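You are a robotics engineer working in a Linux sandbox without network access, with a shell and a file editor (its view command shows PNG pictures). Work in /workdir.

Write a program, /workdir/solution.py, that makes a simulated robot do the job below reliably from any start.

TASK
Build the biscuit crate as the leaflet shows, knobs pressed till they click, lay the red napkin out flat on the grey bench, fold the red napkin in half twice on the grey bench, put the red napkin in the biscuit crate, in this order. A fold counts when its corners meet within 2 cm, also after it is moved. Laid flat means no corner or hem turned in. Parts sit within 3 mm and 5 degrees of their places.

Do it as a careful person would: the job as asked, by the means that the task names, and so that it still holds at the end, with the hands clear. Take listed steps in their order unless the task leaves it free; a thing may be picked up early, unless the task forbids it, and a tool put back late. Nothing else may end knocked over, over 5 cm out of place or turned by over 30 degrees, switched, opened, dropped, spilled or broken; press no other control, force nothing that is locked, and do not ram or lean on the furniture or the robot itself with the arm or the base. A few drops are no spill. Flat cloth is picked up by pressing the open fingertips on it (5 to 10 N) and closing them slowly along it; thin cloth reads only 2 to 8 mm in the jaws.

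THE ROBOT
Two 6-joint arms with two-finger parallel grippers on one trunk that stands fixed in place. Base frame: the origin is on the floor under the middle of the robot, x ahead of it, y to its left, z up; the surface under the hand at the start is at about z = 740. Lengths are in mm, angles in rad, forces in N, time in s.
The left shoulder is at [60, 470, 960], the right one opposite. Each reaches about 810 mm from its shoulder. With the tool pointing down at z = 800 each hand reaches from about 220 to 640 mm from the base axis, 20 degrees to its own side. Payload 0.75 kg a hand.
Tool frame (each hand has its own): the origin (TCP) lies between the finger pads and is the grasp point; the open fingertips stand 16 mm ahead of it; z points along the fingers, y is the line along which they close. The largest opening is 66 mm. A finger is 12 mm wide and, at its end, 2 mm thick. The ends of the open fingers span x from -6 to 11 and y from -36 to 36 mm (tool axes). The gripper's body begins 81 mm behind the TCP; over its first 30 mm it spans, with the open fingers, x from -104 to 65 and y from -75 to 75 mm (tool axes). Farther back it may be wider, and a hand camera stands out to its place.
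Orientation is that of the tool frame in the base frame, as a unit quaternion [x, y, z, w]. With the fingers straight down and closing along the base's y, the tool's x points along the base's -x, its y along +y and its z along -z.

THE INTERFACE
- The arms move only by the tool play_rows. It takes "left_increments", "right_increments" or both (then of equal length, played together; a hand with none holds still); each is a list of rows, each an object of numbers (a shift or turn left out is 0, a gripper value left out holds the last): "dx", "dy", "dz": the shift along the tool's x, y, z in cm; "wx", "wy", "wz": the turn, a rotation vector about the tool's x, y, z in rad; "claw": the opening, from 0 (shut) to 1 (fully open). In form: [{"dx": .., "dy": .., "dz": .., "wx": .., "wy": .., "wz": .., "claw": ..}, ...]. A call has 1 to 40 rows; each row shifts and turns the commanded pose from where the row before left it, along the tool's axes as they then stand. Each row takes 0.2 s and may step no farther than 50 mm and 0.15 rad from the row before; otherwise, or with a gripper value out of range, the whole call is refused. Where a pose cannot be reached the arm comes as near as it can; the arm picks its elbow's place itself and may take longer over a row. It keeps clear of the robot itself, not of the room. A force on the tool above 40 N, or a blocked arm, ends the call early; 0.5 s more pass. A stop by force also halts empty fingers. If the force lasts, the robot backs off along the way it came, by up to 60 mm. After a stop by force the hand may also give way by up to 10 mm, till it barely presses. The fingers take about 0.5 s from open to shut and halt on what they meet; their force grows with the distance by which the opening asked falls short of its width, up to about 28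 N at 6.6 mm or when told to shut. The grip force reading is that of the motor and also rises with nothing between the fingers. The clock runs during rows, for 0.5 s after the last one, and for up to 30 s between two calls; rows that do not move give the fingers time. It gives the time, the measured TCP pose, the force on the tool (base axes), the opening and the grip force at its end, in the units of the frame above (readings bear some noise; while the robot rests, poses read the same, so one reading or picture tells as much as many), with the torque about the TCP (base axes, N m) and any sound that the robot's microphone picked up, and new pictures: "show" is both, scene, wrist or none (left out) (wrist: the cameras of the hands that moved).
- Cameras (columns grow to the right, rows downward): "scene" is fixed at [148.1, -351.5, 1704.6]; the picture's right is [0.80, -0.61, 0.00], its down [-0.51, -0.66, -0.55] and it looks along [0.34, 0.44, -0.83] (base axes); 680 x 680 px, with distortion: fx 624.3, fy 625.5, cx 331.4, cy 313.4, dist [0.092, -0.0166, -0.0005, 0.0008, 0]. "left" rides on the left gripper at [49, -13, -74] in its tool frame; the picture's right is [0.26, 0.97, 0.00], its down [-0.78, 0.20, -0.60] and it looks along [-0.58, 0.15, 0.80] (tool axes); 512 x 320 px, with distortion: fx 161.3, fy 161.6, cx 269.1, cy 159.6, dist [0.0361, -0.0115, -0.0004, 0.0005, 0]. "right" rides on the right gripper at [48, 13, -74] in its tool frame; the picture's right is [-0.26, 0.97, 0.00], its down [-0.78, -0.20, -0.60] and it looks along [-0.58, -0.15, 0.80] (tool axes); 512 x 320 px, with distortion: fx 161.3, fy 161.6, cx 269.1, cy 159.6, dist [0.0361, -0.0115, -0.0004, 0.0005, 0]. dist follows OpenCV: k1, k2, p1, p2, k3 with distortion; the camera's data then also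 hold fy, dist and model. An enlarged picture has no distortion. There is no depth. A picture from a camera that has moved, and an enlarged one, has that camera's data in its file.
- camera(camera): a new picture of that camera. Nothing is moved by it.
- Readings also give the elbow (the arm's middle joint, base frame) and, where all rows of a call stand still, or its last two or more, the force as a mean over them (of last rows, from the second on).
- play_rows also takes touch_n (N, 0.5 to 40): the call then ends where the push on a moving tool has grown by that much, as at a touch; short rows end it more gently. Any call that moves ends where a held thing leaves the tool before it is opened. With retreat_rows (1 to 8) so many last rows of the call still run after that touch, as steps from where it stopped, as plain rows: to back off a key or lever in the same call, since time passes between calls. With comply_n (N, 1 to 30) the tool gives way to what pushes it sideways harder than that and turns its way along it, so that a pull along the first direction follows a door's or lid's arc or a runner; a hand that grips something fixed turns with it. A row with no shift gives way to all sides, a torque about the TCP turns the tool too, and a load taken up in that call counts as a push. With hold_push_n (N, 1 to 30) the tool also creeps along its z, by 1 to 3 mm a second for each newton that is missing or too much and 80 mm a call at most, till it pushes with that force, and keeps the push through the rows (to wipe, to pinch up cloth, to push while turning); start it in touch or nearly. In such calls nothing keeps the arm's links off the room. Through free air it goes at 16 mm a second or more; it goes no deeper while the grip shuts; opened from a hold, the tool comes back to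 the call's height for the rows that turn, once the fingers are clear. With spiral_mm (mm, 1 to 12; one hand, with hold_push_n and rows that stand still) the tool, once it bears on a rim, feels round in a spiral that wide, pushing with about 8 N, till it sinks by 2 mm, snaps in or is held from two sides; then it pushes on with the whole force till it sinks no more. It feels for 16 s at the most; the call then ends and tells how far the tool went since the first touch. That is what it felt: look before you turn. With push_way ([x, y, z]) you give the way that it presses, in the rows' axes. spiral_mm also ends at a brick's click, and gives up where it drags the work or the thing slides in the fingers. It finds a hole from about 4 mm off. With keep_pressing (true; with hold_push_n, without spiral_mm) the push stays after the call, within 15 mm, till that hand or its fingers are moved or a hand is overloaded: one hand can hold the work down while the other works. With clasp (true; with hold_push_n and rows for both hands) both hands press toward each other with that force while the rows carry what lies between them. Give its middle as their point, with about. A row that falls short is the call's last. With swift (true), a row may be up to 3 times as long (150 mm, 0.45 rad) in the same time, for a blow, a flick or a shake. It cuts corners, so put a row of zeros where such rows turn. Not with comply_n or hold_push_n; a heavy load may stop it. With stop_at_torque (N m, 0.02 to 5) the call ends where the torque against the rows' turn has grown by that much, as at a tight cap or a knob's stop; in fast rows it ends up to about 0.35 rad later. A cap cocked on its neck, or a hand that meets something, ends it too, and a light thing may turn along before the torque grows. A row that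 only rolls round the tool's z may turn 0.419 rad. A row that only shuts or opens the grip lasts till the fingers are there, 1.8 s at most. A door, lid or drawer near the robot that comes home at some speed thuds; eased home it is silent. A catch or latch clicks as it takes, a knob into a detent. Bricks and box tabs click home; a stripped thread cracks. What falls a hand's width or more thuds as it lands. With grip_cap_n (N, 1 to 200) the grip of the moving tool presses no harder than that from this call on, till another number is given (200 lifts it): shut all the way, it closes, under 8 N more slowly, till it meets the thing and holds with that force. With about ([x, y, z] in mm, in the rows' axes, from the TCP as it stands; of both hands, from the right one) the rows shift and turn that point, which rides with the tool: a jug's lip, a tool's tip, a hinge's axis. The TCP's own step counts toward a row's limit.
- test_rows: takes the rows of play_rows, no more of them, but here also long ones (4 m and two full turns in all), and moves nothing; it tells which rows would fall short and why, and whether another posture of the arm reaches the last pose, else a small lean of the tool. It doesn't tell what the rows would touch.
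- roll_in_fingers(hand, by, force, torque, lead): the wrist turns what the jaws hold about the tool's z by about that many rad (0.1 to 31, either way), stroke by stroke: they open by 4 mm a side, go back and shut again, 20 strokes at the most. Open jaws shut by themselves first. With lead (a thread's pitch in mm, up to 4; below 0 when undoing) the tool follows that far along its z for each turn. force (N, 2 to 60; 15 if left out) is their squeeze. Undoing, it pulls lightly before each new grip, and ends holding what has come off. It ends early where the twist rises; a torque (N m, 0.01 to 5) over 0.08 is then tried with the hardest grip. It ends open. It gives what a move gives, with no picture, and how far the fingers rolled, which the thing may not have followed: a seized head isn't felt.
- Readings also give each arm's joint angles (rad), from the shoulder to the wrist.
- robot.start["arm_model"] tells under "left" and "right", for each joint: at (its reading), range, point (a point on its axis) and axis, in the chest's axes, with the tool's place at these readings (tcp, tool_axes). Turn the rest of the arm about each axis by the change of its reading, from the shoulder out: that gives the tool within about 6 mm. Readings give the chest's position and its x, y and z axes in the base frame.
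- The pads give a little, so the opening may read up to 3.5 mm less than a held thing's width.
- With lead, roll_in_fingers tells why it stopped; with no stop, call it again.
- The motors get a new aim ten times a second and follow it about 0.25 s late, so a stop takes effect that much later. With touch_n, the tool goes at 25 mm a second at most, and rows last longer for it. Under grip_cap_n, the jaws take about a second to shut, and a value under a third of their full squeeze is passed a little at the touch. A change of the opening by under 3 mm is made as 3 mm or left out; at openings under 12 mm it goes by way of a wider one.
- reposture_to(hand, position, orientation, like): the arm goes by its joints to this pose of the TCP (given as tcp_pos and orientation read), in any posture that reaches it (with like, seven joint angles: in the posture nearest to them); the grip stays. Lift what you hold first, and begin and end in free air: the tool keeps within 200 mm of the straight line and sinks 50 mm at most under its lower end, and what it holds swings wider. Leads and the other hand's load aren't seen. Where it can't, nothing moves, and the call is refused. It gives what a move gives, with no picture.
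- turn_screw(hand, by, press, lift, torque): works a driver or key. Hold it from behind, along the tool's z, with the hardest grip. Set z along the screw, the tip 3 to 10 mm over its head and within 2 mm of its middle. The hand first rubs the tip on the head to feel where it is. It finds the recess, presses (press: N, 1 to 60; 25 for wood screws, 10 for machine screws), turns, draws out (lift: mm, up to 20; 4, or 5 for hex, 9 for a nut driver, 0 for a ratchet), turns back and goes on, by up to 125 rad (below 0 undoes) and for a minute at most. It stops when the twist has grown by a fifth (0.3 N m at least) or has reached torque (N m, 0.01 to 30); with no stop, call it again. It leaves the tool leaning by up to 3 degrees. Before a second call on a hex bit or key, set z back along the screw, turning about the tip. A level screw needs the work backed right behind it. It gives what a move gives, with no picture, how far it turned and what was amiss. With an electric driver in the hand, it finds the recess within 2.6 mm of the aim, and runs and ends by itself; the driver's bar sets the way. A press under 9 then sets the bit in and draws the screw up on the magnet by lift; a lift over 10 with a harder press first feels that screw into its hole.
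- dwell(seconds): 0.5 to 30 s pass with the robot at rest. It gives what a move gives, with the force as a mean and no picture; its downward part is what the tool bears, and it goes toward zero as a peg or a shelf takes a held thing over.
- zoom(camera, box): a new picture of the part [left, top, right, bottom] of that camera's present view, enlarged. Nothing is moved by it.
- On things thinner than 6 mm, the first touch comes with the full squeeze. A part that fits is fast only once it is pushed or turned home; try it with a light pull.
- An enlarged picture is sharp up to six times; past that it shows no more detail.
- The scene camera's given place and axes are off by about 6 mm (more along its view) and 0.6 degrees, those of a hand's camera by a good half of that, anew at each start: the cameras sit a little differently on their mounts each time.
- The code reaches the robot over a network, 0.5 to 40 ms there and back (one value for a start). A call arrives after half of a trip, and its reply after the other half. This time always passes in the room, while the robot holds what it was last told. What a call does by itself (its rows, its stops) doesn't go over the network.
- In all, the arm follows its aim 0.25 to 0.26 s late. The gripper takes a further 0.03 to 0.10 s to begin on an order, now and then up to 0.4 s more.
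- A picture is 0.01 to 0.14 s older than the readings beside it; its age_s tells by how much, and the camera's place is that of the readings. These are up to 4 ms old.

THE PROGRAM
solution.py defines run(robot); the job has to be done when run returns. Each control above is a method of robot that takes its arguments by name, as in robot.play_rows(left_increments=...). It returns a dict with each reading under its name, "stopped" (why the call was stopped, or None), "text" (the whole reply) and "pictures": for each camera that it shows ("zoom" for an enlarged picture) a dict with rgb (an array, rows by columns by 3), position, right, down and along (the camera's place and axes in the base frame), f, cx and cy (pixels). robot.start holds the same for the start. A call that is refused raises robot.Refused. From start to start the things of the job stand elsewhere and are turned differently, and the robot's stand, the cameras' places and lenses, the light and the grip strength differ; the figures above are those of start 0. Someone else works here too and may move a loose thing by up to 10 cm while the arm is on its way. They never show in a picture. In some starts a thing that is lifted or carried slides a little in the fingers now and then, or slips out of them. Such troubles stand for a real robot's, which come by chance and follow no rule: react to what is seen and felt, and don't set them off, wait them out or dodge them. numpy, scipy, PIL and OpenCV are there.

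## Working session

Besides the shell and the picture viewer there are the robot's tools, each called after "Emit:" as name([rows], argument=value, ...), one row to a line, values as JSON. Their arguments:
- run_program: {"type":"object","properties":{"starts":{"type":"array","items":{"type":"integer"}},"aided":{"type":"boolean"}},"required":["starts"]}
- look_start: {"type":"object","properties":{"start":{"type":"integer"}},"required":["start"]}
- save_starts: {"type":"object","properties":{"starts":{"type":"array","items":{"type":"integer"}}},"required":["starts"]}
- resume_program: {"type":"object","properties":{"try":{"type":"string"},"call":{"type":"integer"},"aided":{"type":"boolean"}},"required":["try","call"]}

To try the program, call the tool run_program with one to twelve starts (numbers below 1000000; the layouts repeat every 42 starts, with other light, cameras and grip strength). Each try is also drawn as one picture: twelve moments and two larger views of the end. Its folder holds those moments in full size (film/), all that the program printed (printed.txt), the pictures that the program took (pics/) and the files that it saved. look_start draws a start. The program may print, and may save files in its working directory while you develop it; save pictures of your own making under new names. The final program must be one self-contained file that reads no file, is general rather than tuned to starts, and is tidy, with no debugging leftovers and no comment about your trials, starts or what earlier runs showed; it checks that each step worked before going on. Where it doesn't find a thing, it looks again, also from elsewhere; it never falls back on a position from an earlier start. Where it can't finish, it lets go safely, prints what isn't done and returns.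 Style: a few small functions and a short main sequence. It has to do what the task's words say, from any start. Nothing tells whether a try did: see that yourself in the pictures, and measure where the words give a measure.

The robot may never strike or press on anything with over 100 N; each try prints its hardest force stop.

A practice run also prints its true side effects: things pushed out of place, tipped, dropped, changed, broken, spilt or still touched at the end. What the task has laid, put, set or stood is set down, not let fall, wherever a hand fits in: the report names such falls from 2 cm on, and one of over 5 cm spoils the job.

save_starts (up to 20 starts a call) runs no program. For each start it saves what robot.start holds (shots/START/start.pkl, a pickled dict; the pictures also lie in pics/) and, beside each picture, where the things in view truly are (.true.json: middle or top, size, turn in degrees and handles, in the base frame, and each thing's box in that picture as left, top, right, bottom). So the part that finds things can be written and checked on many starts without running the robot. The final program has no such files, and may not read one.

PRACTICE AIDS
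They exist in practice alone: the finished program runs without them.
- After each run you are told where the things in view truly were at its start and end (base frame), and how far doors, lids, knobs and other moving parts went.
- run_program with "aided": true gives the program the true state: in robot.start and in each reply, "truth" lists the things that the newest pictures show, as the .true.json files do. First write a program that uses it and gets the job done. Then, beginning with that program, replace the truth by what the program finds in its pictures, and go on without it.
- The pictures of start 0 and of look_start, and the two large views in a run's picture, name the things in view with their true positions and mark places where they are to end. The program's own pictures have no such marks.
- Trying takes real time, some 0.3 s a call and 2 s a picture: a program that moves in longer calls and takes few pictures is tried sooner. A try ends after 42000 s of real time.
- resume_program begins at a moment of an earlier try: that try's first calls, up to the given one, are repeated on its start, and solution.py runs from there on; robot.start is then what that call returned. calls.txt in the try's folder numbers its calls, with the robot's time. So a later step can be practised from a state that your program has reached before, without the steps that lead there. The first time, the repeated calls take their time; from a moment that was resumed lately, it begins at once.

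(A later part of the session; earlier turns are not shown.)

```bash
cd /workdir; cat lib/m_hold.py; cat lib/p_main.py
```

```text
# ---------------------------------------------------------------- holding the napkin
# A stance is a tool pose as six numbers that can be blended: the place of the fingertips,
# the hand's lean (a level rotation vector) and its turn about the upright (degrees).

TIPS = frame([3.75, 0, TIP])             # the middle of the fingers' ends, in the tool's frame
HOVER = BENCH + 115
BRINK = 256.0                            # fingertips are set down beyond this, clear of the bench's edge
LEANS = np.arange(-0.72, 0.73, 0.08)
DEPTH = 30.0                             # how much of a single hem a hand takes
GRIPS = {1: 2.0, 2: 2.3, 4: 3.0}         # the opening that holds so many layers without creasing them


def side_of(arm):
    return 1 if arm.side == "left" else -1


def tipped(toward, angle):
    """The lean that takes the hand's body toward a level direction."""
    return angle * np.cross(Z, toward)[:2]


def posed(stance):
    return frame(stance[:3], rotation([*stance[3:5], 0]) @ pointing_down(stance[5])) @ inv(TIPS)


def within_roll(arm, point, yaw, limit=180):
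    """The turn about the upright as the wrist has to reach it, with the hand at a point."""
    waist = heading(point - arm.shoulder)
    return waist + np.clip(wrap(yaw - waist), -limit, limit)


def stance_of(arm):
    axes, point = arm.goal[:3, :3], (arm.goal @ TIPS)[:3, 3]
    lean = unit(np.cross(-Z, axes[:, 2])) * np.arccos(np.clip(-axes[2, 2], -1, 1))
    return np.r_[point, lean[:2], within_roll(arm, point, heading(-rotation(-lean) @ axes[:, 0]))]


def moved(stance, by):
    return stance + np.r_[by, 0, 0, 0]


def eased(arm, stance):
    """The stance with the hand leaning back toward its shoulder as far as the arm needs."""
    def effort(tilt):
        q = arm.posture(posed(stance + tilt * back))
        return np.inf if q is None else strain(q) + 3 * tilt ** 2
    back = np.r_[0, 0, 0, np.cross(level(heading(stance[:3] - arm.shoulder)), Z)]
    return stance + min(np.arange(0, 1.4, 0.06), key=effort) * back


def holding(arm, point, inward, lean=(0, 0)):
    """A stance with the fingertips at a point and the inner finger toward a heading."""
    return eased(arm, np.r_[point, lean, within_roll(arm, np.array(point), inward - 90 * arm.inner, 160)])


def at_height(arm, height):
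    now = stance_of(arm)
    return eased(arm, moved(now, (BENCH + height - now[2]) * Z))


def unblocked(arms):
    """After a stop: cloth that shifts in the fingers is no reason to break off, but anything else is."""
    arm = next(iter(arms))
    if "left the tool" not in arm.stopped:
        raise Failed("a hand has met something")
    return arm


def glide(routes, step=14.0, rest=1, width=None, **options):
    """Takes one or both hands through their stances, in step with each other."""
    paths = {arm: [stance_of(arm)] for arm in routes}
    for stops in zip(*routes.values()):
        changes = [np.abs(stop - path[-1]) for stop, path in zip(stops, paths.values())]
        count = 1 + int(max(max(np.linalg.norm(d[:3]) / step, np.hypot(*d[3:5]) / 0.08, d[5] / 6) for d in changes))
        for stop, path in zip(stops, paths.values()):
            path += list(np.linspace(path[-1], stop, count + 1)[1:])
    paths = {arm: [posed(s) for s in path[1:] + path[-1:] * rest] for arm, path in paths.items()}
    while not play(paths, width, **options):
        arm = unblocked(paths)
        done = np.argmin([np.linalg.norm(gap(arm.pose, T)[:3]) for T in paths[arm]])
        paths = {arm: path[done:] for arm, path in paths.items()}


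def bear(arms, force):
    """Has the fingertips, which rest on something, press on it with this force."""
    aims = {}
    for arm in arms:
        start, arm.goal = arm.aim, shifted(arm.goal, (arm.pose[2, 3] - arm.goal[2, 3]) * Z)
        arm.aims([arm.goal], False)
        step = gap(start, arm.leaning(-force * Z))
        aims[arm] = [nudged(start, k * step) for k in (0, 0.25, 0.5, 0.75, 1, 1)]
    send({arm: [arm.goal] for arm in arms}, aims)


def come_near(stances, width):
    glide({arm: [moved(stance, 12 * Z)] for arm, stance in stances.items()}, width=width)
    for arm in stances:
        arm.settle()


def touch(stances):
    """Sets the fingertips down afresh, wherever they stand."""
    glide({arm: [moved(stance_of(arm), max(stance[2] + 7 - stance_of(arm)[2], 0) * Z), moved(stance, 7 * Z), moved(stance, -5 * Z)]
           for arm, stance in stances.items()}, 3, 2)


def lift_off(arms, height, **options):
    for arm in arms:
        arm.trim = np.zeros(6)
    glide({arm: [moved(stance_of(arm), k ** 1.6 * height * Z) for k in np.linspace(0.2, 1, 6)] for arm in arms}, rest=0, **options)


def back_off(arms, height=100):
    glide({arm: [at_height(arm, max(height, stance_of(arm)[2] - BENCH))] for arm in arms}, 20, 0)


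def footing(cell, arm, spot, inward, opening, inners=(1, -1), leans=LEANS, floor=0.0):
    """The easiest way to set both fingertips on the bench round a spot, in line with a heading:
    its cost, the stance, and which finger is ahead."""
    hand, ways = hand_points(opening), [(np.inf, None, 0)]
    for inner, lean in itertools.product(inners, leans if spot[0] - abs(level(inward)[0]) * opening / 2 > BRINK else ()):
        stance = np.r_[spot[:2], BENCH + floor + 2 + 5 * abs(lean), lean * level(inward)[:2], within_roll(arm, spot, inward - 90 * inner)]
        cost = 4 * lean ** 2 + column(arm, posed(stance), HOVER)[0]
        clear = all(between_hands(shifted(posed(stance), up * Z), cell.other(arm).goal) > 8 for up in (0, 55, 115))
        if cost < ways[-1][0] and clear and cell.room_over(apply(posed(stance), hand[hand[:, 2] < -5])) > 8:
            ways.append((cost, stance, inner))
    return ways[-1]


def tilted(arm, stance, slope):
    """The stance with the inner fingertip raised and the outer one lowered."""
    return stance + np.r_[0, 0, 0, tipped(-arm.inner * level(stance[5] + 90), slope), 0]


def tip_height(arm, finger):
    """How high the inner (1) or the outer (-1) fingertip is."""
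    return apply(arm.pose @ TIPS, finger * arm.inner * (arm.width / 2 + 1) * Y)[2]


def straddle(stances, opening, layers):
    """Presses the outer fingertip of each hand on the bench and the inner one on the cloth, having felt how high each is.
    Gives how much higher the inner one is set."""
    come_near(stances, opening)
    touch({arm: tilted(arm, stance, (3 + 0.7 * layers) / opening) for arm, stance in stances.items()})
    bench = {arm: tip_height(arm, -1) for arm in stances}
    stances = {arm: moved(stance, (bench[arm] - BENCH) * Z) for arm, stance in stances.items()}
    touch({arm: tilted(arm, stance, (0.7 * layers - 2.5) / opening) for arm, stance in stances.items()})
    rises = {arm: np.clip(tip_height(arm, 1) - bench[arm] + 0.7, 0, 7) for arm in stances}
    touch({arm: tilted(arm, stance, rises[arm] / opening) for arm, stance in stances.items()})
    bear(stances, 6)
    log('  straddle', *[np.array([bench[a] - BENCH, rises[a] - 0.7, tip_height(a, -1) - bench[a], tip_height(a, 1) - bench[a]]) for a in stances])
    return rises


def set_jaws(arms, *widths):
    """Works the fingers while the hands stay as they are."""
    for rows in (widths, widths[-1:], widths[-1:]):
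        if send({arm: [arm.goal] for arm in arms}, {arm: [arm.aim] * (len(rows) + 1) for arm in arms}, rows, grip_cap_n=200):
            return


def gather(rises, opening):
    """Nearly shuts each hand with both fingertips kept down, while it drifts toward the inner one."""
    starts = {arm: (tilted(arm, stance_of(arm), -rise / opening), arm.trim) for arm, rise in rises.items()}
    pose = lambda arm, w: posed(moved(tilted(arm, starts[arm][0], rises[arm] / max(w, 0.55 * opening)),
                                      (opening - w) / 4 * arm.inner * level(starts[arm][0][5] + 90)))
    for _ in range(3):
        widths = np.r_[np.arange(max(arm.width for arm in rises) - 4, 16, -4), 14]
        for arm in rises:
            arm.trim = starts[arm][1]
        if play({arm: [pose(arm, w) for w in widths] for arm in rises}, widths, False, grip_cap_n=200) or "force" in arm.stopped:
            return


def clamp(arms, layers):
    """Shuts the hands on so many layers. A fold that stands across the jaws is let loose once, so that it tips over."""
    set_jaws(arms, GRIPS[layers])
    log('  clamp', [(arm.width, arm.squeeze) for arm in arms])
    for arm in arms:
        if arm.width > GRIPS[layers] + 4:
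            log('  JAM', arm.side, arm.width)
            set_jaws([arm], min(arm.width + 5, OPENING), GRIPS[layers])


def nip(stances, opening, layers):
    """Presses the open fingertips on the cloth and shuts them slowly, so that a ridge rises between them."""
    come_near(stances, opening)
    touch(stances)
    bear(stances, P.get('press', 6))
    set_jaws(stances, *np.arange(opening - 4, 12, -4))
    clamp(stances, layers)
    w = [arm.width for arm in stances] #D
    lift_off(stances, 30, grip_cap_n=2 + 3 * layers)
    log('  PINCHED', w, [arm.width for arm in stances], [arm.squeeze for arm in stances])


def scoop(cell, hems, depth=DEPTH, layers=1, inners=None, leans=None):
    """Takes the napkin by a place on its edge for each hand (given with the heading into the cloth): one finger pins it,
    the other slides in over the bench and pushes the edge up against the first. False if an edge is not there."""
    opening = min(depth + 16, OPENING)

    def plan(arm, point, inners):
        inward = hems[arm][1]
        spot = point + (depth + 1 - opening / 2) * level(inward)
        cost, stance, arm.inner = footing(cell, arm, spot, inward, opening, inners, [leans[arm]] if leans else LEANS)
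        log('  plan', arm.side, cost, stance, arm.inner)
        return stance

    stances = {arm: plan(arm, hems[arm][0], [inners[arm]] if inners else (1, -1)) for arm in hems}
    if any(stance is None for stance in stances.values()):
        return False
    for arm, stance in stances.items():
        swing_over(arm, posed(stance), HOVER)
    glide({arm: [moved(stance, 55 * Z)] for arm, stance in stances.items()}, 20, 2, OPENING)
    edges = {arm: look_with(cell, arm, hem[0], 60).edge(*hem) for arm, hem in hems.items()}
    log('  edges', *hems.values(), *edges.values())
    stances = {arm: None if edge is None else plan(arm, edge, [arm.inner]) for arm, edge in edges.items()}
    if any(stance is None for stance in stances.values()):
        back_off(hems)
        return False
    gather(straddle(stances, opening, layers), opening)
    clamp(hems, layers)
    w = [arm.width for arm in hems] #D
    lift_off(hems, 24, grip_cap_n=2 + 3 * layers)
    log('  SCOOPED', depth, w, [arm.width for arm in hems], [arm.squeeze for arm in hems])
    peek(hems, 'up')
    return True


def pluck(cell, arm, spot, floor=0.0):
    """Pinches the napkin up from above. False if the hand cannot get there."""
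    ways = (footing(cell, arm, spot, inward, 34, floor=floor) for inward in cell.chance.uniform(0, 180, 4))
    _, stance, arm.inner = min(ways, key=lambda way: way[0])
    if stance is None:
        return False
    swing_over(arm, posed(stance), HOVER + 10 * floor)
    nip({arm: stance}, 34, 1)
    return True


def got_hold(*arms):
    """Whether each of the hands feels cloth between its fingers. If not, they let go."""
    if all(arm.squeeze > 0.25 for arm in arms):
        return True
    let_go(*arms)
    return False


def let_go(*arms):
    """Opens the hands just over the bench, so that what they hold springs out flat."""
    if any(stance_of(arm)[2] > BENCH + 45 for arm in arms):
        glide({arm: [at_height(arm, 28)] for arm in arms}, 10)
    any(play({arm: [arm.goal] * 3 for arm in arms}, 60, grip_cap_n=200) for _ in range(2))
    back_off(arms)


def roll_out(arms, ahead, far, opening=50.0, clear=100):
    """Opens the hands low over the bench while the rear finger goes on toward a heading and tips the held hem over."""
    shares, paths = np.array([0.1, 0.25, 0.45, 0.7, 1, 1]), {}
    widths = 5 + (opening - 5) * np.minimum(1.5 * shares, 1)
    for arm in arms:
        front = arm.goal[:3, 1] * (arm.goal[:3, 1] @ level(ahead)) * [1, 1, 0]
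        paths[arm] = [posed(eased(arm, moved(stance_of(arm), k * (far * level(ahead) + 6 * Z) + w / 2 * front))) for k, w in zip(shares, widths)]
    while not play(paths, widths, grip_cap_n=200):
        unblocked(arms)
        paths, widths = {arm: path[-3:] for arm, path in paths.items()}, widths[-3:]
    back_off(arms, clear)


def slide(routes):
    """Sets the shut fingertips of one or both hands on the napkin, and draws it along through their stances."""
    for arm, route in routes.items():
        swing_over(arm, posed(route[0]), HOVER)
    firsts = {arm: route[0] for arm, route in routes.items()}
    come_near(firsts, 0)
    touch(firsts)
    bear(routes, 1.5)
    glide({arm: [moved(stance, (stance_of(arm)[2] - route[0][2]) * Z) for stance in route[1:]] for arm, route in routes.items()}, 7)
    lift_off(routes, 40)
    back_off(routes)


# ---------------------------------------------------------------- the job

def free_hands(cell):
    """Sets down whatever the hands hold, and takes them clear."""
    room_over = relief(cell.things)
    for arm in cell.arms:
        for elsewhere in (False, True):
            with contextlib.suppress(Failed, cell.robot.Refused):
                if 1 < arm.width < 27 and arm.squeeze > 0.25:
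                    if elsewhere:
                        arm.swing(frame([400, 330 * side_of(arm), CARRY + 25], pointing_down()))
                    spare = room_over(apply(arm.goal, hand_points(arm.width))) - 26
                    glide({arm: [at_height(arm, stance_of(arm)[2] - BENCH - max(spare, 0))]}, 10)
                break
        with contextlib.suppress(Failed, cell.robot.Refused):
            any(arm.play([arm.goal] * 3, max(arm.width, 36), grip_cap_n=200) for _ in range(2))
            back_off([arm], 170)
    for arm in cell.arms:
        with contextlib.suppress(Failed, cell.robot.Refused):
            park(arm)


def persist(cell, step, tries, undo=None):
    """Does a step. After a failure it frees the hands, undoes what is in the way, and begins the step anew."""
    for attempt in range(tries):
        try:
            if attempt and undo:
                undo(cell)
            return step(cell)
        except (Failed, cell.robot.Refused) as reason:
            log('RETRY', step.__name__, reason)
            if attempt == tries - 1 or not cell.has_time():
                raise
            free_hands(cell)


def build_crate(cell):
    parts = survey(cell)
    for arm in cell.arms:
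        calibrate(cell, arm, cell.base)
        park(arm)
    persist(cell, put_aside, 3)
    move_crate(cell, cell.left, CRATE_AT, 9)
    build_walls(cell, parts)
    checkpoint(cell, 'walls')
    if persist(cell, fit_knobs, 3):
        print("Not done: a knob is on its peg but was not heard to click.")


def make_room(cell):
    """Moves the crate from between the hands to the right."""
    put_aside(cell)
    move_crate(cell, cell.right, CRATE_ASIDE, 13)


def stow_napkin(cell):
    lay_flat(cell)
    checkpoint(cell, 'flat')
    fold(cell, 1)
    checkpoint(cell, 'once')
    fold(cell, 2)
    checkpoint(cell, 'twice')
    put_in(cell)


def run(robot):
    robot = Spy(robot) #D
    cell = Cell(robot)
    try:
        build_crate(cell)
        checkpoint(cell, 'built')
        persist(cell, make_room, 3)
        checkpoint(cell, 'room')
        persist(cell, stow_napkin, 30, take_out)
        log('DONE')
    except (Failed, robot.Refused) as reason:
        print(f"Not done: {reason}.")
        log('FAILED', reason)
    free_hands(cell)
```

```bash
cd /workdir; cat lib/l_napkin.py lib/n_flat.py
```

```text
# ---------------------------------------------------------------- seeing the napkin

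SIDE, CHECK, STRIPE = 327.0, 38.5, 12.0  # the napkin's side, and the pitch and width of its pale stripes
DOT = 1.5                                # mm to a pixel of the map
MAP = np.stack(np.meshgrid(np.arange(190, 730, DOT), np.arange(-700, 380, DOT), [BENCH + 1]), -1)[:, :, 0]


def weave(u, v):
    """The dye at a point, measured from the napkin's white corner: 0 is white or off the napkin, 1 is red."""
    inside = (np.minimum(u, v) > 0) & (np.maximum(u, v) < SIDE)
    return np.float32(inside * (0.5 * (u % CHECK > STRIPE) + 0.5 * (v % CHECK > STRIPE)))


def disc(radius):
    return cv2.getStructuringElement(cv2.MORPH_ELLIPSE, (2 * int(radius / DOT) + 1,) * 2)


def sample(chart, points):
    """The values of a map at a sheet of points."""
    return cv2.remap(np.float32(chart), np.float32((points[..., :2] - MAP[0, 0, :2]) / DOT), None, cv2.INTER_LINEAR)


def patch(T, half):
    """A square sheet of points round the origin of T, one for each pixel."""
    span = np.arange(-int(half / DOT), int(half / DOT) + 1) * DOT
    return apply(T, np.stack(np.meshgrid(span, span, [0]), -1)[:, :, 0])


def unlike(dye, free, pattern, weights):
    """For each place of a pattern on a map, how much they differ where the view is free, and how much of the view is free."""
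    over = lambda chart, kernel: cv2.filter2D(np.float32(chart), -1, np.float32(kernel), borderType=cv2.BORDER_CONSTANT)
    seen = np.maximum(over(free, weights), 1e-3)
    squares = over(free * dye ** 2, weights) - 2 * over(free * dye, weights * pattern) + over(free, weights * pattern ** 2)
    return np.sqrt(np.maximum(squares, 0) / seen), seen / weights.sum()


class Look:
    """The bench as it would look from straight above: its dye, where the view is free, and where the napkin is."""

    def __init__(self, things, picture, eye, floor=0.0, forearm=()):
        at = np.float32(picture.project(MAP + floor * Z, eye) - 0.5)
        flat = lambda image: cv2.remap(np.float32(image), at, None, cv2.INTER_LINEAR)
        hidden = (paint(things, lambda p: picture.project(p, eye), eye, tuple(picture.size)) >= 0) | (picture.likeness("robot") > 0.5)
        for point in forearm:
            radius = 26 * picture.f / max(apply(inv(eye), point)[2], 50)
            hidden |= cv2.circle(np.zeros(hidden.shape, np.uint8), picture.project(point, eye).astype(int).tolist(), int(radius), 1, -1) > 0
        self.free = flat(~ndimage.binary_dilation(ndimage.binary_opening(hidden, iterations=2), iterations=3)) > 0.99
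        self.dye = flat(picture.likeness("pink") + picture.likeness("red")) * self.free / 2
        cloth = (self.dye > 0.25) & (cv2.dilate(np.uint8(self.dye > 0.75), disc(14)) > 0)
        labels = ndimage.label(cv2.morphologyEx(np.uint8(cloth), cv2.MORPH_CLOSE, disc(9)))[0]
        self.mask = ndimage.binary_fill_holes(labels == 1 + np.argmax(np.bincount(labels.ravel(), minlength=2)[1:]))
        self.points = MAP[self.mask]
        self.area = len(self.points) * DOT ** 2
        self.whole = self.area > 0.1 * SIDE ** 2 and np.sum(cv2.dilate(np.uint8(self.mask), disc(6)) & ~self.free) < 0.004 * len(self.points)
        self.picture, self.eye = picture, eye #D

    def outline(self):
        pixels = max(cv2.findContours(np.uint8(self.mask), cv2.RETR_EXTERNAL, cv2.CHAIN_APPROX_NONE)[0], key=len)[:, 0]
        return ndimage.gaussian_filter1d(MAP[pixels[:, 1], pixels[:, 0]], 2, axis=0, mode="wrap")

    def rim(self):
        """Places all round the outline, each with the heading into the cloth and how well the stripes run with the outline there."""
        outline, places = self.outline(), []
        for point, way in list(zip(outline, np.roll(outline, -14, axis=0) - np.roll(outline, 14, axis=0)))[::8]:
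            inward = max(heading(way) + 90, heading(way) - 90, key=lambda h: sample(self.mask, patch(frame(point + 9 * level(h)), 6)).sum())
            dye = sample(self.dye, patch(frame(point + 27 * level(inward), turn(Z, inward)), 26))
            places.append((point, inward, (dye.mean(0).var() + dye.mean(1).var()) / (dye.var() + 1e-3)))
        return places

    def corners(self):
        """The napkin's own corners that lie open on the bench, the clearest first: how unlike the pattern each is,
        and its pose (x and y along its hems)."""
        window = tuple(slice(s.start, s.stop, 2) for s in ndimage.find_objects(cv2.dilate(np.uint8(self.mask), disc(45)))[0])
        trials = []
        for number, angle in itertools.product(range(4), range(0, 360, 4)):
            local = patch(frame(R=turn(Z, -angle)), 58)
            depth = local[..., :2].min(-1)
            weights = (depth > -13) * ramp(np.linalg.norm(local, axis=-1), 58, 30)
            uv = (local - [SIDE / 2, SIDE / 2, 0]) @ turn(Z, 90 * number).T + SIDE / 2
            pattern = cv2.GaussianBlur(weave(uv[..., 0], uv[..., 1]), (0, 0), 1.2)
            differs, seen = unlike(self.dye[window], self.free[window], pattern[::2, ::2], weights[::2, ::2])
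            trials.append(np.where(seen > 0.85, differs, 1))
        least, which = np.min(trials, axis=0), np.argmin(trials, axis=0)
        best = (least < 0.2) & (least == ndimage.minimum_filter(least, int(30 / DOT)))
        found = [(float(d), frame(p, turn(Z, 4 * (k % 90)))) for d, p, k in zip(least[best], MAP[window][best], which[best])]
        return sorted(found, key=lambda corner: corner[0])

    def squares(self, least=0.55):
        """The middles of the red squares, of which at least so much is to be seen."""
        _, _, stats, middles = cv2.connectedComponentsWithStats(np.uint8(self.mask & (self.dye > 0.75)), connectivity=4)
        share = stats[:, 4] * (DOT / (CHECK - STRIPE)) ** 2
        return MAP[0, 0, :2] + DOT * middles[(share > least) & (share < 1.45)]

    def edge(self, point, inward):
        """Where the napkin begins along a line through a point; None if it does not begin near there."""
        steps = np.arange(-36, 37.0)
        line_up = apply(frame(point, turn(Z, inward)), np.stack(np.meshgrid(steps, np.arange(-13, 14), [0]), -1)[:, :, 0])
        cloth = (2 * (sample(self.dye, line_up).mean(0) > 0.2) - 1) * (sample(self.free, line_up).mean(0) > 0.5)
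        at = np.argmin(np.cumsum(cloth))
        if 8 <= at < len(steps) - 9 and cloth[at - 8:at].mean() < -0.5 < 0.5 < cloth[at + 1:at + 9].mean():
            return point + (steps[at] + 0.5) * level(inward)

    def box(self):
        """The four corners of the napkin as it lies: near right, far right, far left, near left."""
        points = np.c_[cv2.boxPoints(cv2.minAreaRect(np.float32(self.points[:, :2]))), [BENCH + 1] * 4]
        return self.trued(points[[np.argmax(points @ level(wrap(heading(points[1] - points[0]), 90) + a)) for a in (-135, -45, 45, 135)]])

    def trued(self, points):
        """Four rough corners, each moved on to the edges next to it where these are to be seen."""
        corners = points.copy()
        for i, side in itertools.product(range(4), (-1, 1)):
            along, across = (unit(points[(i + k) % 4] - points[i]) for k in (side, -side))
            found = self.edge(points[i] + 30 * along + 8 * across, heading(across))
            corners[i] += 0 if found is None else (found - points[i]) @ across * across
        return corners


def grid_of(places):
    """Numbers the middles of red squares by row and column, from 0. Also gives the grid's two steps."""
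    steps = (places[:, None] - places).reshape(-1, 2) @ [1, 1j]
    axes = turn(Z, np.degrees(np.angle((steps[np.abs(np.abs(steps) - CHECK) < 5] ** 4).sum())) / 4)[:2, :2]
    checks = places @ axes / CHECK
    numbers = np.round(checks - np.angle(np.exp(2j * np.pi * checks).sum(0)) / (2 * np.pi))
    return numbers - numbers.min(0), CHECK * axes.T


def lies_flat(look):
    """Whether all the napkin's squares are to be seen, in rows of their full length, with no corner or hem missing round them."""
    places = look.squares()
    log('   squares', len(places), 'area', look.area / SIDE ** 2)
    if len(places) != 64:
        return False
    numbers, steps = grid_of(places)
    if np.any(numbers.max(0) != 7) or len(np.unique(numbers, axis=0)) < 64:
        return False
    rows, bends = places[np.lexsort(numbers.T)].reshape(8, 8, 2), places - numbers @ steps
    shortest = np.linalg.norm([rows[0] - rows[-1], rows[:, 0] - rows[:, -1]], axis=-1).min()

    def spread(checks):
        weights = np.exp(-2.5 * np.linalg.norm(checks[..., None, :] - numbers, axis=-1))
        return checks @ steps + weights @ bends / weights.sum(-1, keepdims=True)

    uv = np.stack(np.meshgrid(*[np.arange(-9, SIDE + 9, DOT)] * 2, indexing="ij"), -1)
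    pattern, checks = weave(uv[..., 0], uv[..., 1]), (uv - (CHECK + STRIPE) / 2) / CHECK
    sheets = [sample(look.dye, spread(np.where(flips, 7 - checks, checks))) for flips in itertools.product((0, 1), repeat=2)]
    dye = min(sheets, key=lambda sheet: np.abs(sheet - pattern).mean())
    missing = cv2.distanceTransform(np.uint8((dye < 0.15) & (cv2.blur(pattern, (3, 3)) > 0.2)), cv2.DIST_L2, 5).max() * DOT
    log('   flat: ripple', float(np.ptp(bends, axis=0).max()), 'missing', float(missing), 'short', float(7 * CHECK - shortest))
    return missing < 4.4 and shortest > 7 * CHECK - 7


def look_with(cell, arm, middle, half, floor=0.0):
    """A look at a square of the bench with a hand's camera, or with the scene camera."""
    picture, eye = cell.views([np.r_[middle[:2], BENCH] + block([-half, half], [-half, half], [0])], [arm] if arm else [], not arm)[0]
    things = [thing for thing in cell.things if thing is not cell.base or not floor]
    look = Look(things, picture, eye.T, floor, () if arm else cell.right.bones(cell.right.joints)[1])
    draw_look(look, middle, half)
    return look


def look_over(cell, arm, spot, half=190, floor=0.0):
    """A look from above with a free hand."""
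    target = np.r_[spot[:2], BENCH]
    poses = [aimed(arm, target, 140 + half, heading(arm.shoulder - target), elevation) for elevation in (88 if floor else 75, 65, 55, 45)]
    arm.swing(next((T for T in poses if arm.posture(T) is not None), poses[-1]))
    arm.grip(OPENING, 1)
    return look_with(cell, arm, target, half, floor)


def find_napkin(cell, near=(455, 0), half=360):
    """Looks for the napkin with the scene camera, and with the hands' cameras where that does not show all of it."""
    cell.room_over = relief(cell.things)
    clear_view(cell, near)
    looks = [look_with(cell, None, near, half)]
    for spot in ((480, -250), (620, -400), (470, 80)):
        park(*cell.arms)
        if looks[-1].whole:
            return looks[-1]
        spot = looks[-1].points.mean(0) if looks[-1].area > 0.04 * SIDE ** 2 else spot
        looks.append(look_over(cell, cell.left if spot[1] > -120 else cell.right, spot, 260))
    park(*cell.arms)
    look = max(looks, key=lambda look: look.area)
    if look.area < 0.1 * SIDE ** 2:
        raise Failed("the napkin is not to be seen")
    return look


# ---------------------------------------------------------------- laying the napkin flat

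MIDDLE = np.array([450, 0, BENCH + 1])   # where the napkin is laid out and folded
SPAN = SIDE - 2 * DEPTH + 2              # how far apart the hands are when they hold the two ends of a hem


def by_corner(T):
    """The places on a corner's two hems where it can be taken, each with the heading into the cloth."""
    return [(apply(T, (DEPTH - 1) * hem), heading(T[:3, :3] @ inward)) for hem, inward in ((X, Y), (Y, X))]


def hardship(cell, arm, hem, inners=(1, -1)):
    return footing(cell, arm, hem[0] + (DEPTH / 2 - 7) * level(hem[1]), hem[1], DEPTH + 16, inners)[0]


def take_best(cell, offers, depth=DEPTH):
    """Of offers (cost, arm, place on the napkin's edge), takes the one that is easiest. Gives the arm, or None."""
    offers = sorted(((cost + cell.chance.uniform(0, 0.7) + 5 * sum(np.linalg.norm(hem[0] - spot) < 25 for spot in cell.missed), arm, hem)
                     for cost, arm, hem in offers), key=lambda offer: offer[0])
    rated = [(cost + hardship(cell, arm, hem), arm, hem) for cost, arm, hem in offers[:24]]
    cost, arm, hem = min(rated, key=lambda offer: offer[0], default=(np.inf, None, None))
    log('take best', cost, arm and arm.side, hem)
    if cost < 9:
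        taken = scoop(cell, {arm: hem}, depth) and got_hold(arm)
        cell.missed = [] if taken else cell.missed[-3:] + [hem[0]]
        return arm if taken else None


def corner_offers(corners, arms):
    return [(50 * max(differs - 0.13, 0), arm, hem) for differs, T in corners for hem in by_corner(T) for arm in arms]


def rim_offers(look, arms, away_from):
    """Places on the napkin's outline: the cheapest are those on a hem, far from a given point."""
    rim = look.rim()
    far = np.array([np.linalg.norm(point - away_from) for point, _, _ in rim])
    return [(4.5 - 2 * hemlike + (far.max() - d) / 30, arm, (point, inward)) for (point, inward, hemlike), d in zip(rim, far) for arm in arms]


def side_offers(look, tail, arm):
    """Places on the outline of the trailed napkin, about a third of a hem's length from its end."""
    for point, inward, hemlike in look.rim():
        far = np.linalg.norm(point - tail)
        if 80 < far < 150:
            yield abs(far - 112) / 25 + 4 * (1 - hemlike), arm, (point, inward)


def trail(arm, start, end, twist=0.0):
    """Lifts the napkin till it hangs free from one hand, and lowers it on a slope from one place to another,
    so that its lowest corner lies open behind."""
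    start, end, now = np.r_[start, BENCH], np.r_[end, BENCH], stance_of(arm)
    x, y, facing = min(now[0], 590), now[1], now[5] + 90 * arm.inner
    stops = [x, max(y, -400), BENCH + 200], [x, max(y, -380), BENCH + 445], [x, max(y, min(start[1], -190)), BENCH + 445]
    stances = [holding(arm, stop, facing) for stop in stops]
    arm.inner, inward = -side_of(arm), heading(start - end) + twist
    glide({arm: stances + [holding(arm, start + 445 * Z, inward)]}, 22, 5)
    nap(arm.robot, 'hung')
    glide({arm: [holding(arm, start + k * (end - start) + up * Z, inward) for k, up in ((0.25, 385), (0.6, 270), (1, 120))]})


def put_aside(cell):
    """Sees to it that the napkin is out of the crate's way, at the far right of the bench."""
    for _ in range(8):
        look = find_napkin(cell, (480, -270))
        nap(cell.robot, 'aside')
        log('in lane', np.sum(look.points[:, 0] < 535) * DOT ** 2, look.area)
        if np.sum(look.points[:, 0] < 535) * DOT ** 2 < 300:
            return
        arm = take_best(cell, corner_offers(look.corners(), [cell.right]) + rim_offers(look, [cell.right], look.points.mean(0)))
        if arm:
            trail(arm, (632, -215), (640, -410))
            let_go(arm)
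    raise Failed("the napkin is in the crate's way")


def abreast(cell):
    """How each hand's inner finger has to point for the hands to stand side by side without twisting what they hold."""
    turned = wrap(90 - heading(stance_of(cell.left) - stance_of(cell.right)))
    return {arm: np.clip(stance_of(arm)[5] + turned + 44 * side_of(arm), -146, 146) - 44 * side_of(arm) + 90 * arm.inner for arm in cell.arms}


def hands_apart(cell):
    return np.linalg.norm((stance_of(cell.left) - stance_of(cell.right))[:3])


def draw_out(cell, span, unsure=None):
    """Hangs the napkin from both hands in front of the bench, and draws it on to the bench over the edge, which wipes it open.
    A hand that may have either hem of its corner is turned toward the other hand."""
    inwards = {arm: -75 * side_of(arm) if arm is unsure else inward for arm, inward in abreast(cell).items()}
    route = lambda *stops: {arm: [holding(arm, [x, side_of(arm) * span / 2, BENCH + up], inward) for x, up in stops] for arm, inward in inwards.items()}
    log('lay out', span, [round(wrap(v)) for v in inwards.values()])
    back_off(cell.arms, 130)
    glide(route((380, 345), (210, 345)), 24, 2)
    nap(cell.robot, 'hang2')
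    glide(route((210, 150), (260, 80)), 18)
    glide(route((400, 45), (540, 34), (602, 24)))


def lay_out(cell, span=SPAN, unsure=None):
    draw_out(cell, span, unsure)
    roll_out(cell.arms, 0, 24, 32)


def by_the_tail(cell, other):
    """With the hem beside the opposite corner in the other hand, the napkin hangs with a neighbouring corner lowest.
    Drawn out, it shows that corner, and the other hand takes it. False if no corner lies open there."""
    log('span')
    draw_out(cell, min(hands_apart(cell) + 8, 300))
    nap(cell.robot, 'tri')
    let_go(other)
    for _ in range(2):
        look = look_over(cell, other, (400, 0))
        apex = look.points[np.argmin(look.points[:, 0])]
        near = [(differs, T) for differs, T in look.corners() if T[0, 3] < min(apex[0] + 45, 450)]
        log('apex', apex, [(round(d, 2), T[:2, 3].round()) for d, T in near])
        if take_best(cell, corner_offers(near, [other]) + (rim_offers(look, [other], apex + 400 * X) if apex[0] < 410 else [])):
            return True
    return False


def next_corner(cell, holder):
    """With one corner in a hand, trails the napkin over the bench and gets a neighbouring corner into the other hand.
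    Where the first hand turns out to hold no corner, the other takes over by the trailing end. Gives the hand that was first, or None."""
    for _ in range(7):
        other, side = cell.other(holder), side_of(holder)
        park(other)
        trail(holder, (320, -150 * side), (575, 205 * side), cell.chance.uniform(-40, 40))
        nap(cell.robot, 'kite')
        look, head = look_over(cell, other, (420, -20 * side), 210), stance_of(holder)[:3] * [1, 1, 0] + BENCH * Z
        if look.area < 0.1 * SIDE ** 2 or np.linalg.norm(look.points - head, axis=1).min() > 130:
            break
        tail = look.points[np.argmax((look.points - head) @ [-0.6, -0.8 * side, 0])]
        length, corners = np.linalg.norm(tail - head), [(c, np.linalg.norm(c[1][:3, 3] - head)) for c in look.corners()]
        flanks = [c for c, far in corners if c[0] < 0.165 and 170 < far < min(length - 70, 275)]
        log('KITE', length, tail, [(round(c[0], 2), round(far)) for c, far in corners], 'flanks', len(flanks), 'hems', 1)
        if length <= 335:
            offers = corner_offers([c for c, far in corners if far > 170], [other]) + rim_offers(look, [other], head + 100 * Z)
            if not any(take_best(cell, offers) for _ in range(2)):
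                break
            let_go(holder)
            holder = other
        elif take_best(cell, corner_offers(flanks, [other])) or take_best(cell, side_offers(look, tail, other)) and by_the_tail(cell, other):
            return holder
    let_go(holder)


def pluck_up(cell, look):
    """Pinches the napkin somewhere well inside its outline. Gives the arm, or None."""
    inside = MAP[cv2.erode(np.uint8(look.mask), disc(22)) > 0]
    spot = cell.chance.choice(inside if len(inside) else look.points)
    arm = cell.left if spot[1] > 0 else cell.right
    return arm if pluck(cell, arm, spot) and got_hold(arm) else None


def hem_hold(cell, arm, inner, look, corners, end, toward, inward):
    """Where a hand takes a hem by one end: next to a corner that lies open, or else well away from it.
    Gives a cost, whether it is next to the corner, and the place."""
    outline = look.outline()
    ways = [(4.0, False, (outline[np.argmin(np.linalg.norm(outline - end - 80 * unit(toward - end), axis=1))], inward))]
    for differs, T in corners:
        if np.linalg.norm(T[:3, 3] - end) < 50 and abs(wrap(heading(T[:, 0]) - inward, 90)) < 25:
            ways += [(25 * max(differs - 0.12, 0) + abs(wrap(hold[1] - inward)) / 90, True, hold) for hold in by_corner(T)]
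    return min(((cost + hardship(cell, arm, hold, [inner]), at_corner, hold) for cost, at_corner, hold in ways), key=lambda way: way[0])


def lay_anew(cell, look):
    """Takes a napkin that lies fairly open by its near or its far hem, and lays it out again."""
    box, corners, offers = look.box(), look.corners(), []
    for ends, inners in itertools.product((box[[3, 0]], box[[2, 1]]), ((-1, 1), (1, 1), (-1, -1))):
        inward = heading(box.mean(0) - ends.mean(0))
        costs, at_corners, holds = zip(*(hem_hold(cell, arm, inner, look, corners, *pair, inward)
                                         for arm, inner, pair in zip(cell.arms, inners, (ends, ends[::-1]))))
        if np.linalg.norm(holds[0][0] - holds[1][0]) > (218 if sum(inners) else 166):
            offers.append((sum(costs) + cell.chance.uniform(0, 2), all(at_corners), holds, inners))
    cost, by_corners, holds, inners = min(offers, key=lambda offer: offer[0], default=(np.inf, False, None, None))
    log('take hem', cost, by_corners, holds, inners, [round(o[0], 1) for o in offers], [(round(d, 2), T[:2, 3].round()) for d, T in corners])
    if cost < 16 and scoop(cell, dict(zip(cell.arms, holds)), inners=dict(zip(cell.arms, inners))) and got_hold(*cell.arms):
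        lay_out(cell, SPAN if by_corners else hands_apart(cell) + 6)


def open_up(cell, look):
    """Gets two neighbouring corners of a crumpled or folded napkin into the hands, and lays it out."""
    holder = take_best(cell, corner_offers(look.corners(), cell.arms) + rim_offers(look, cell.arms, look.points.mean(0)))
    holder = holder or pluck_up(cell, look)
    holder = holder and next_corner(cell, holder)
    if holder:
        lay_out(cell, unsure=holder)


def in_place(corners):
    """Whether the napkin lies about square to the robot, where both hands can take it by the middle."""
    return np.all(np.abs(corners.mean(0) - MIDDLE)[:2] < 40) and abs(heading(corners[1] - corners[0])) < 14


def lay_flat(cell):
    """Works on the napkin, however it lies, till it is flat."""
    near = (520, -150)
    while cell.has_time():
        look, near = find_napkin(cell, near), MIDDLE
        nap(cell.robot, 'round')
        if lies_flat(look) and in_place(look.box()):
            return
        cell.layings = (cell.layings + 1) % 6 if look.area > 0.62 * SIDE ** 2 else 0
        (lay_anew if cell.layings else open_up)(cell, look)
    raise Failed("the napkin is not laid flat")
```

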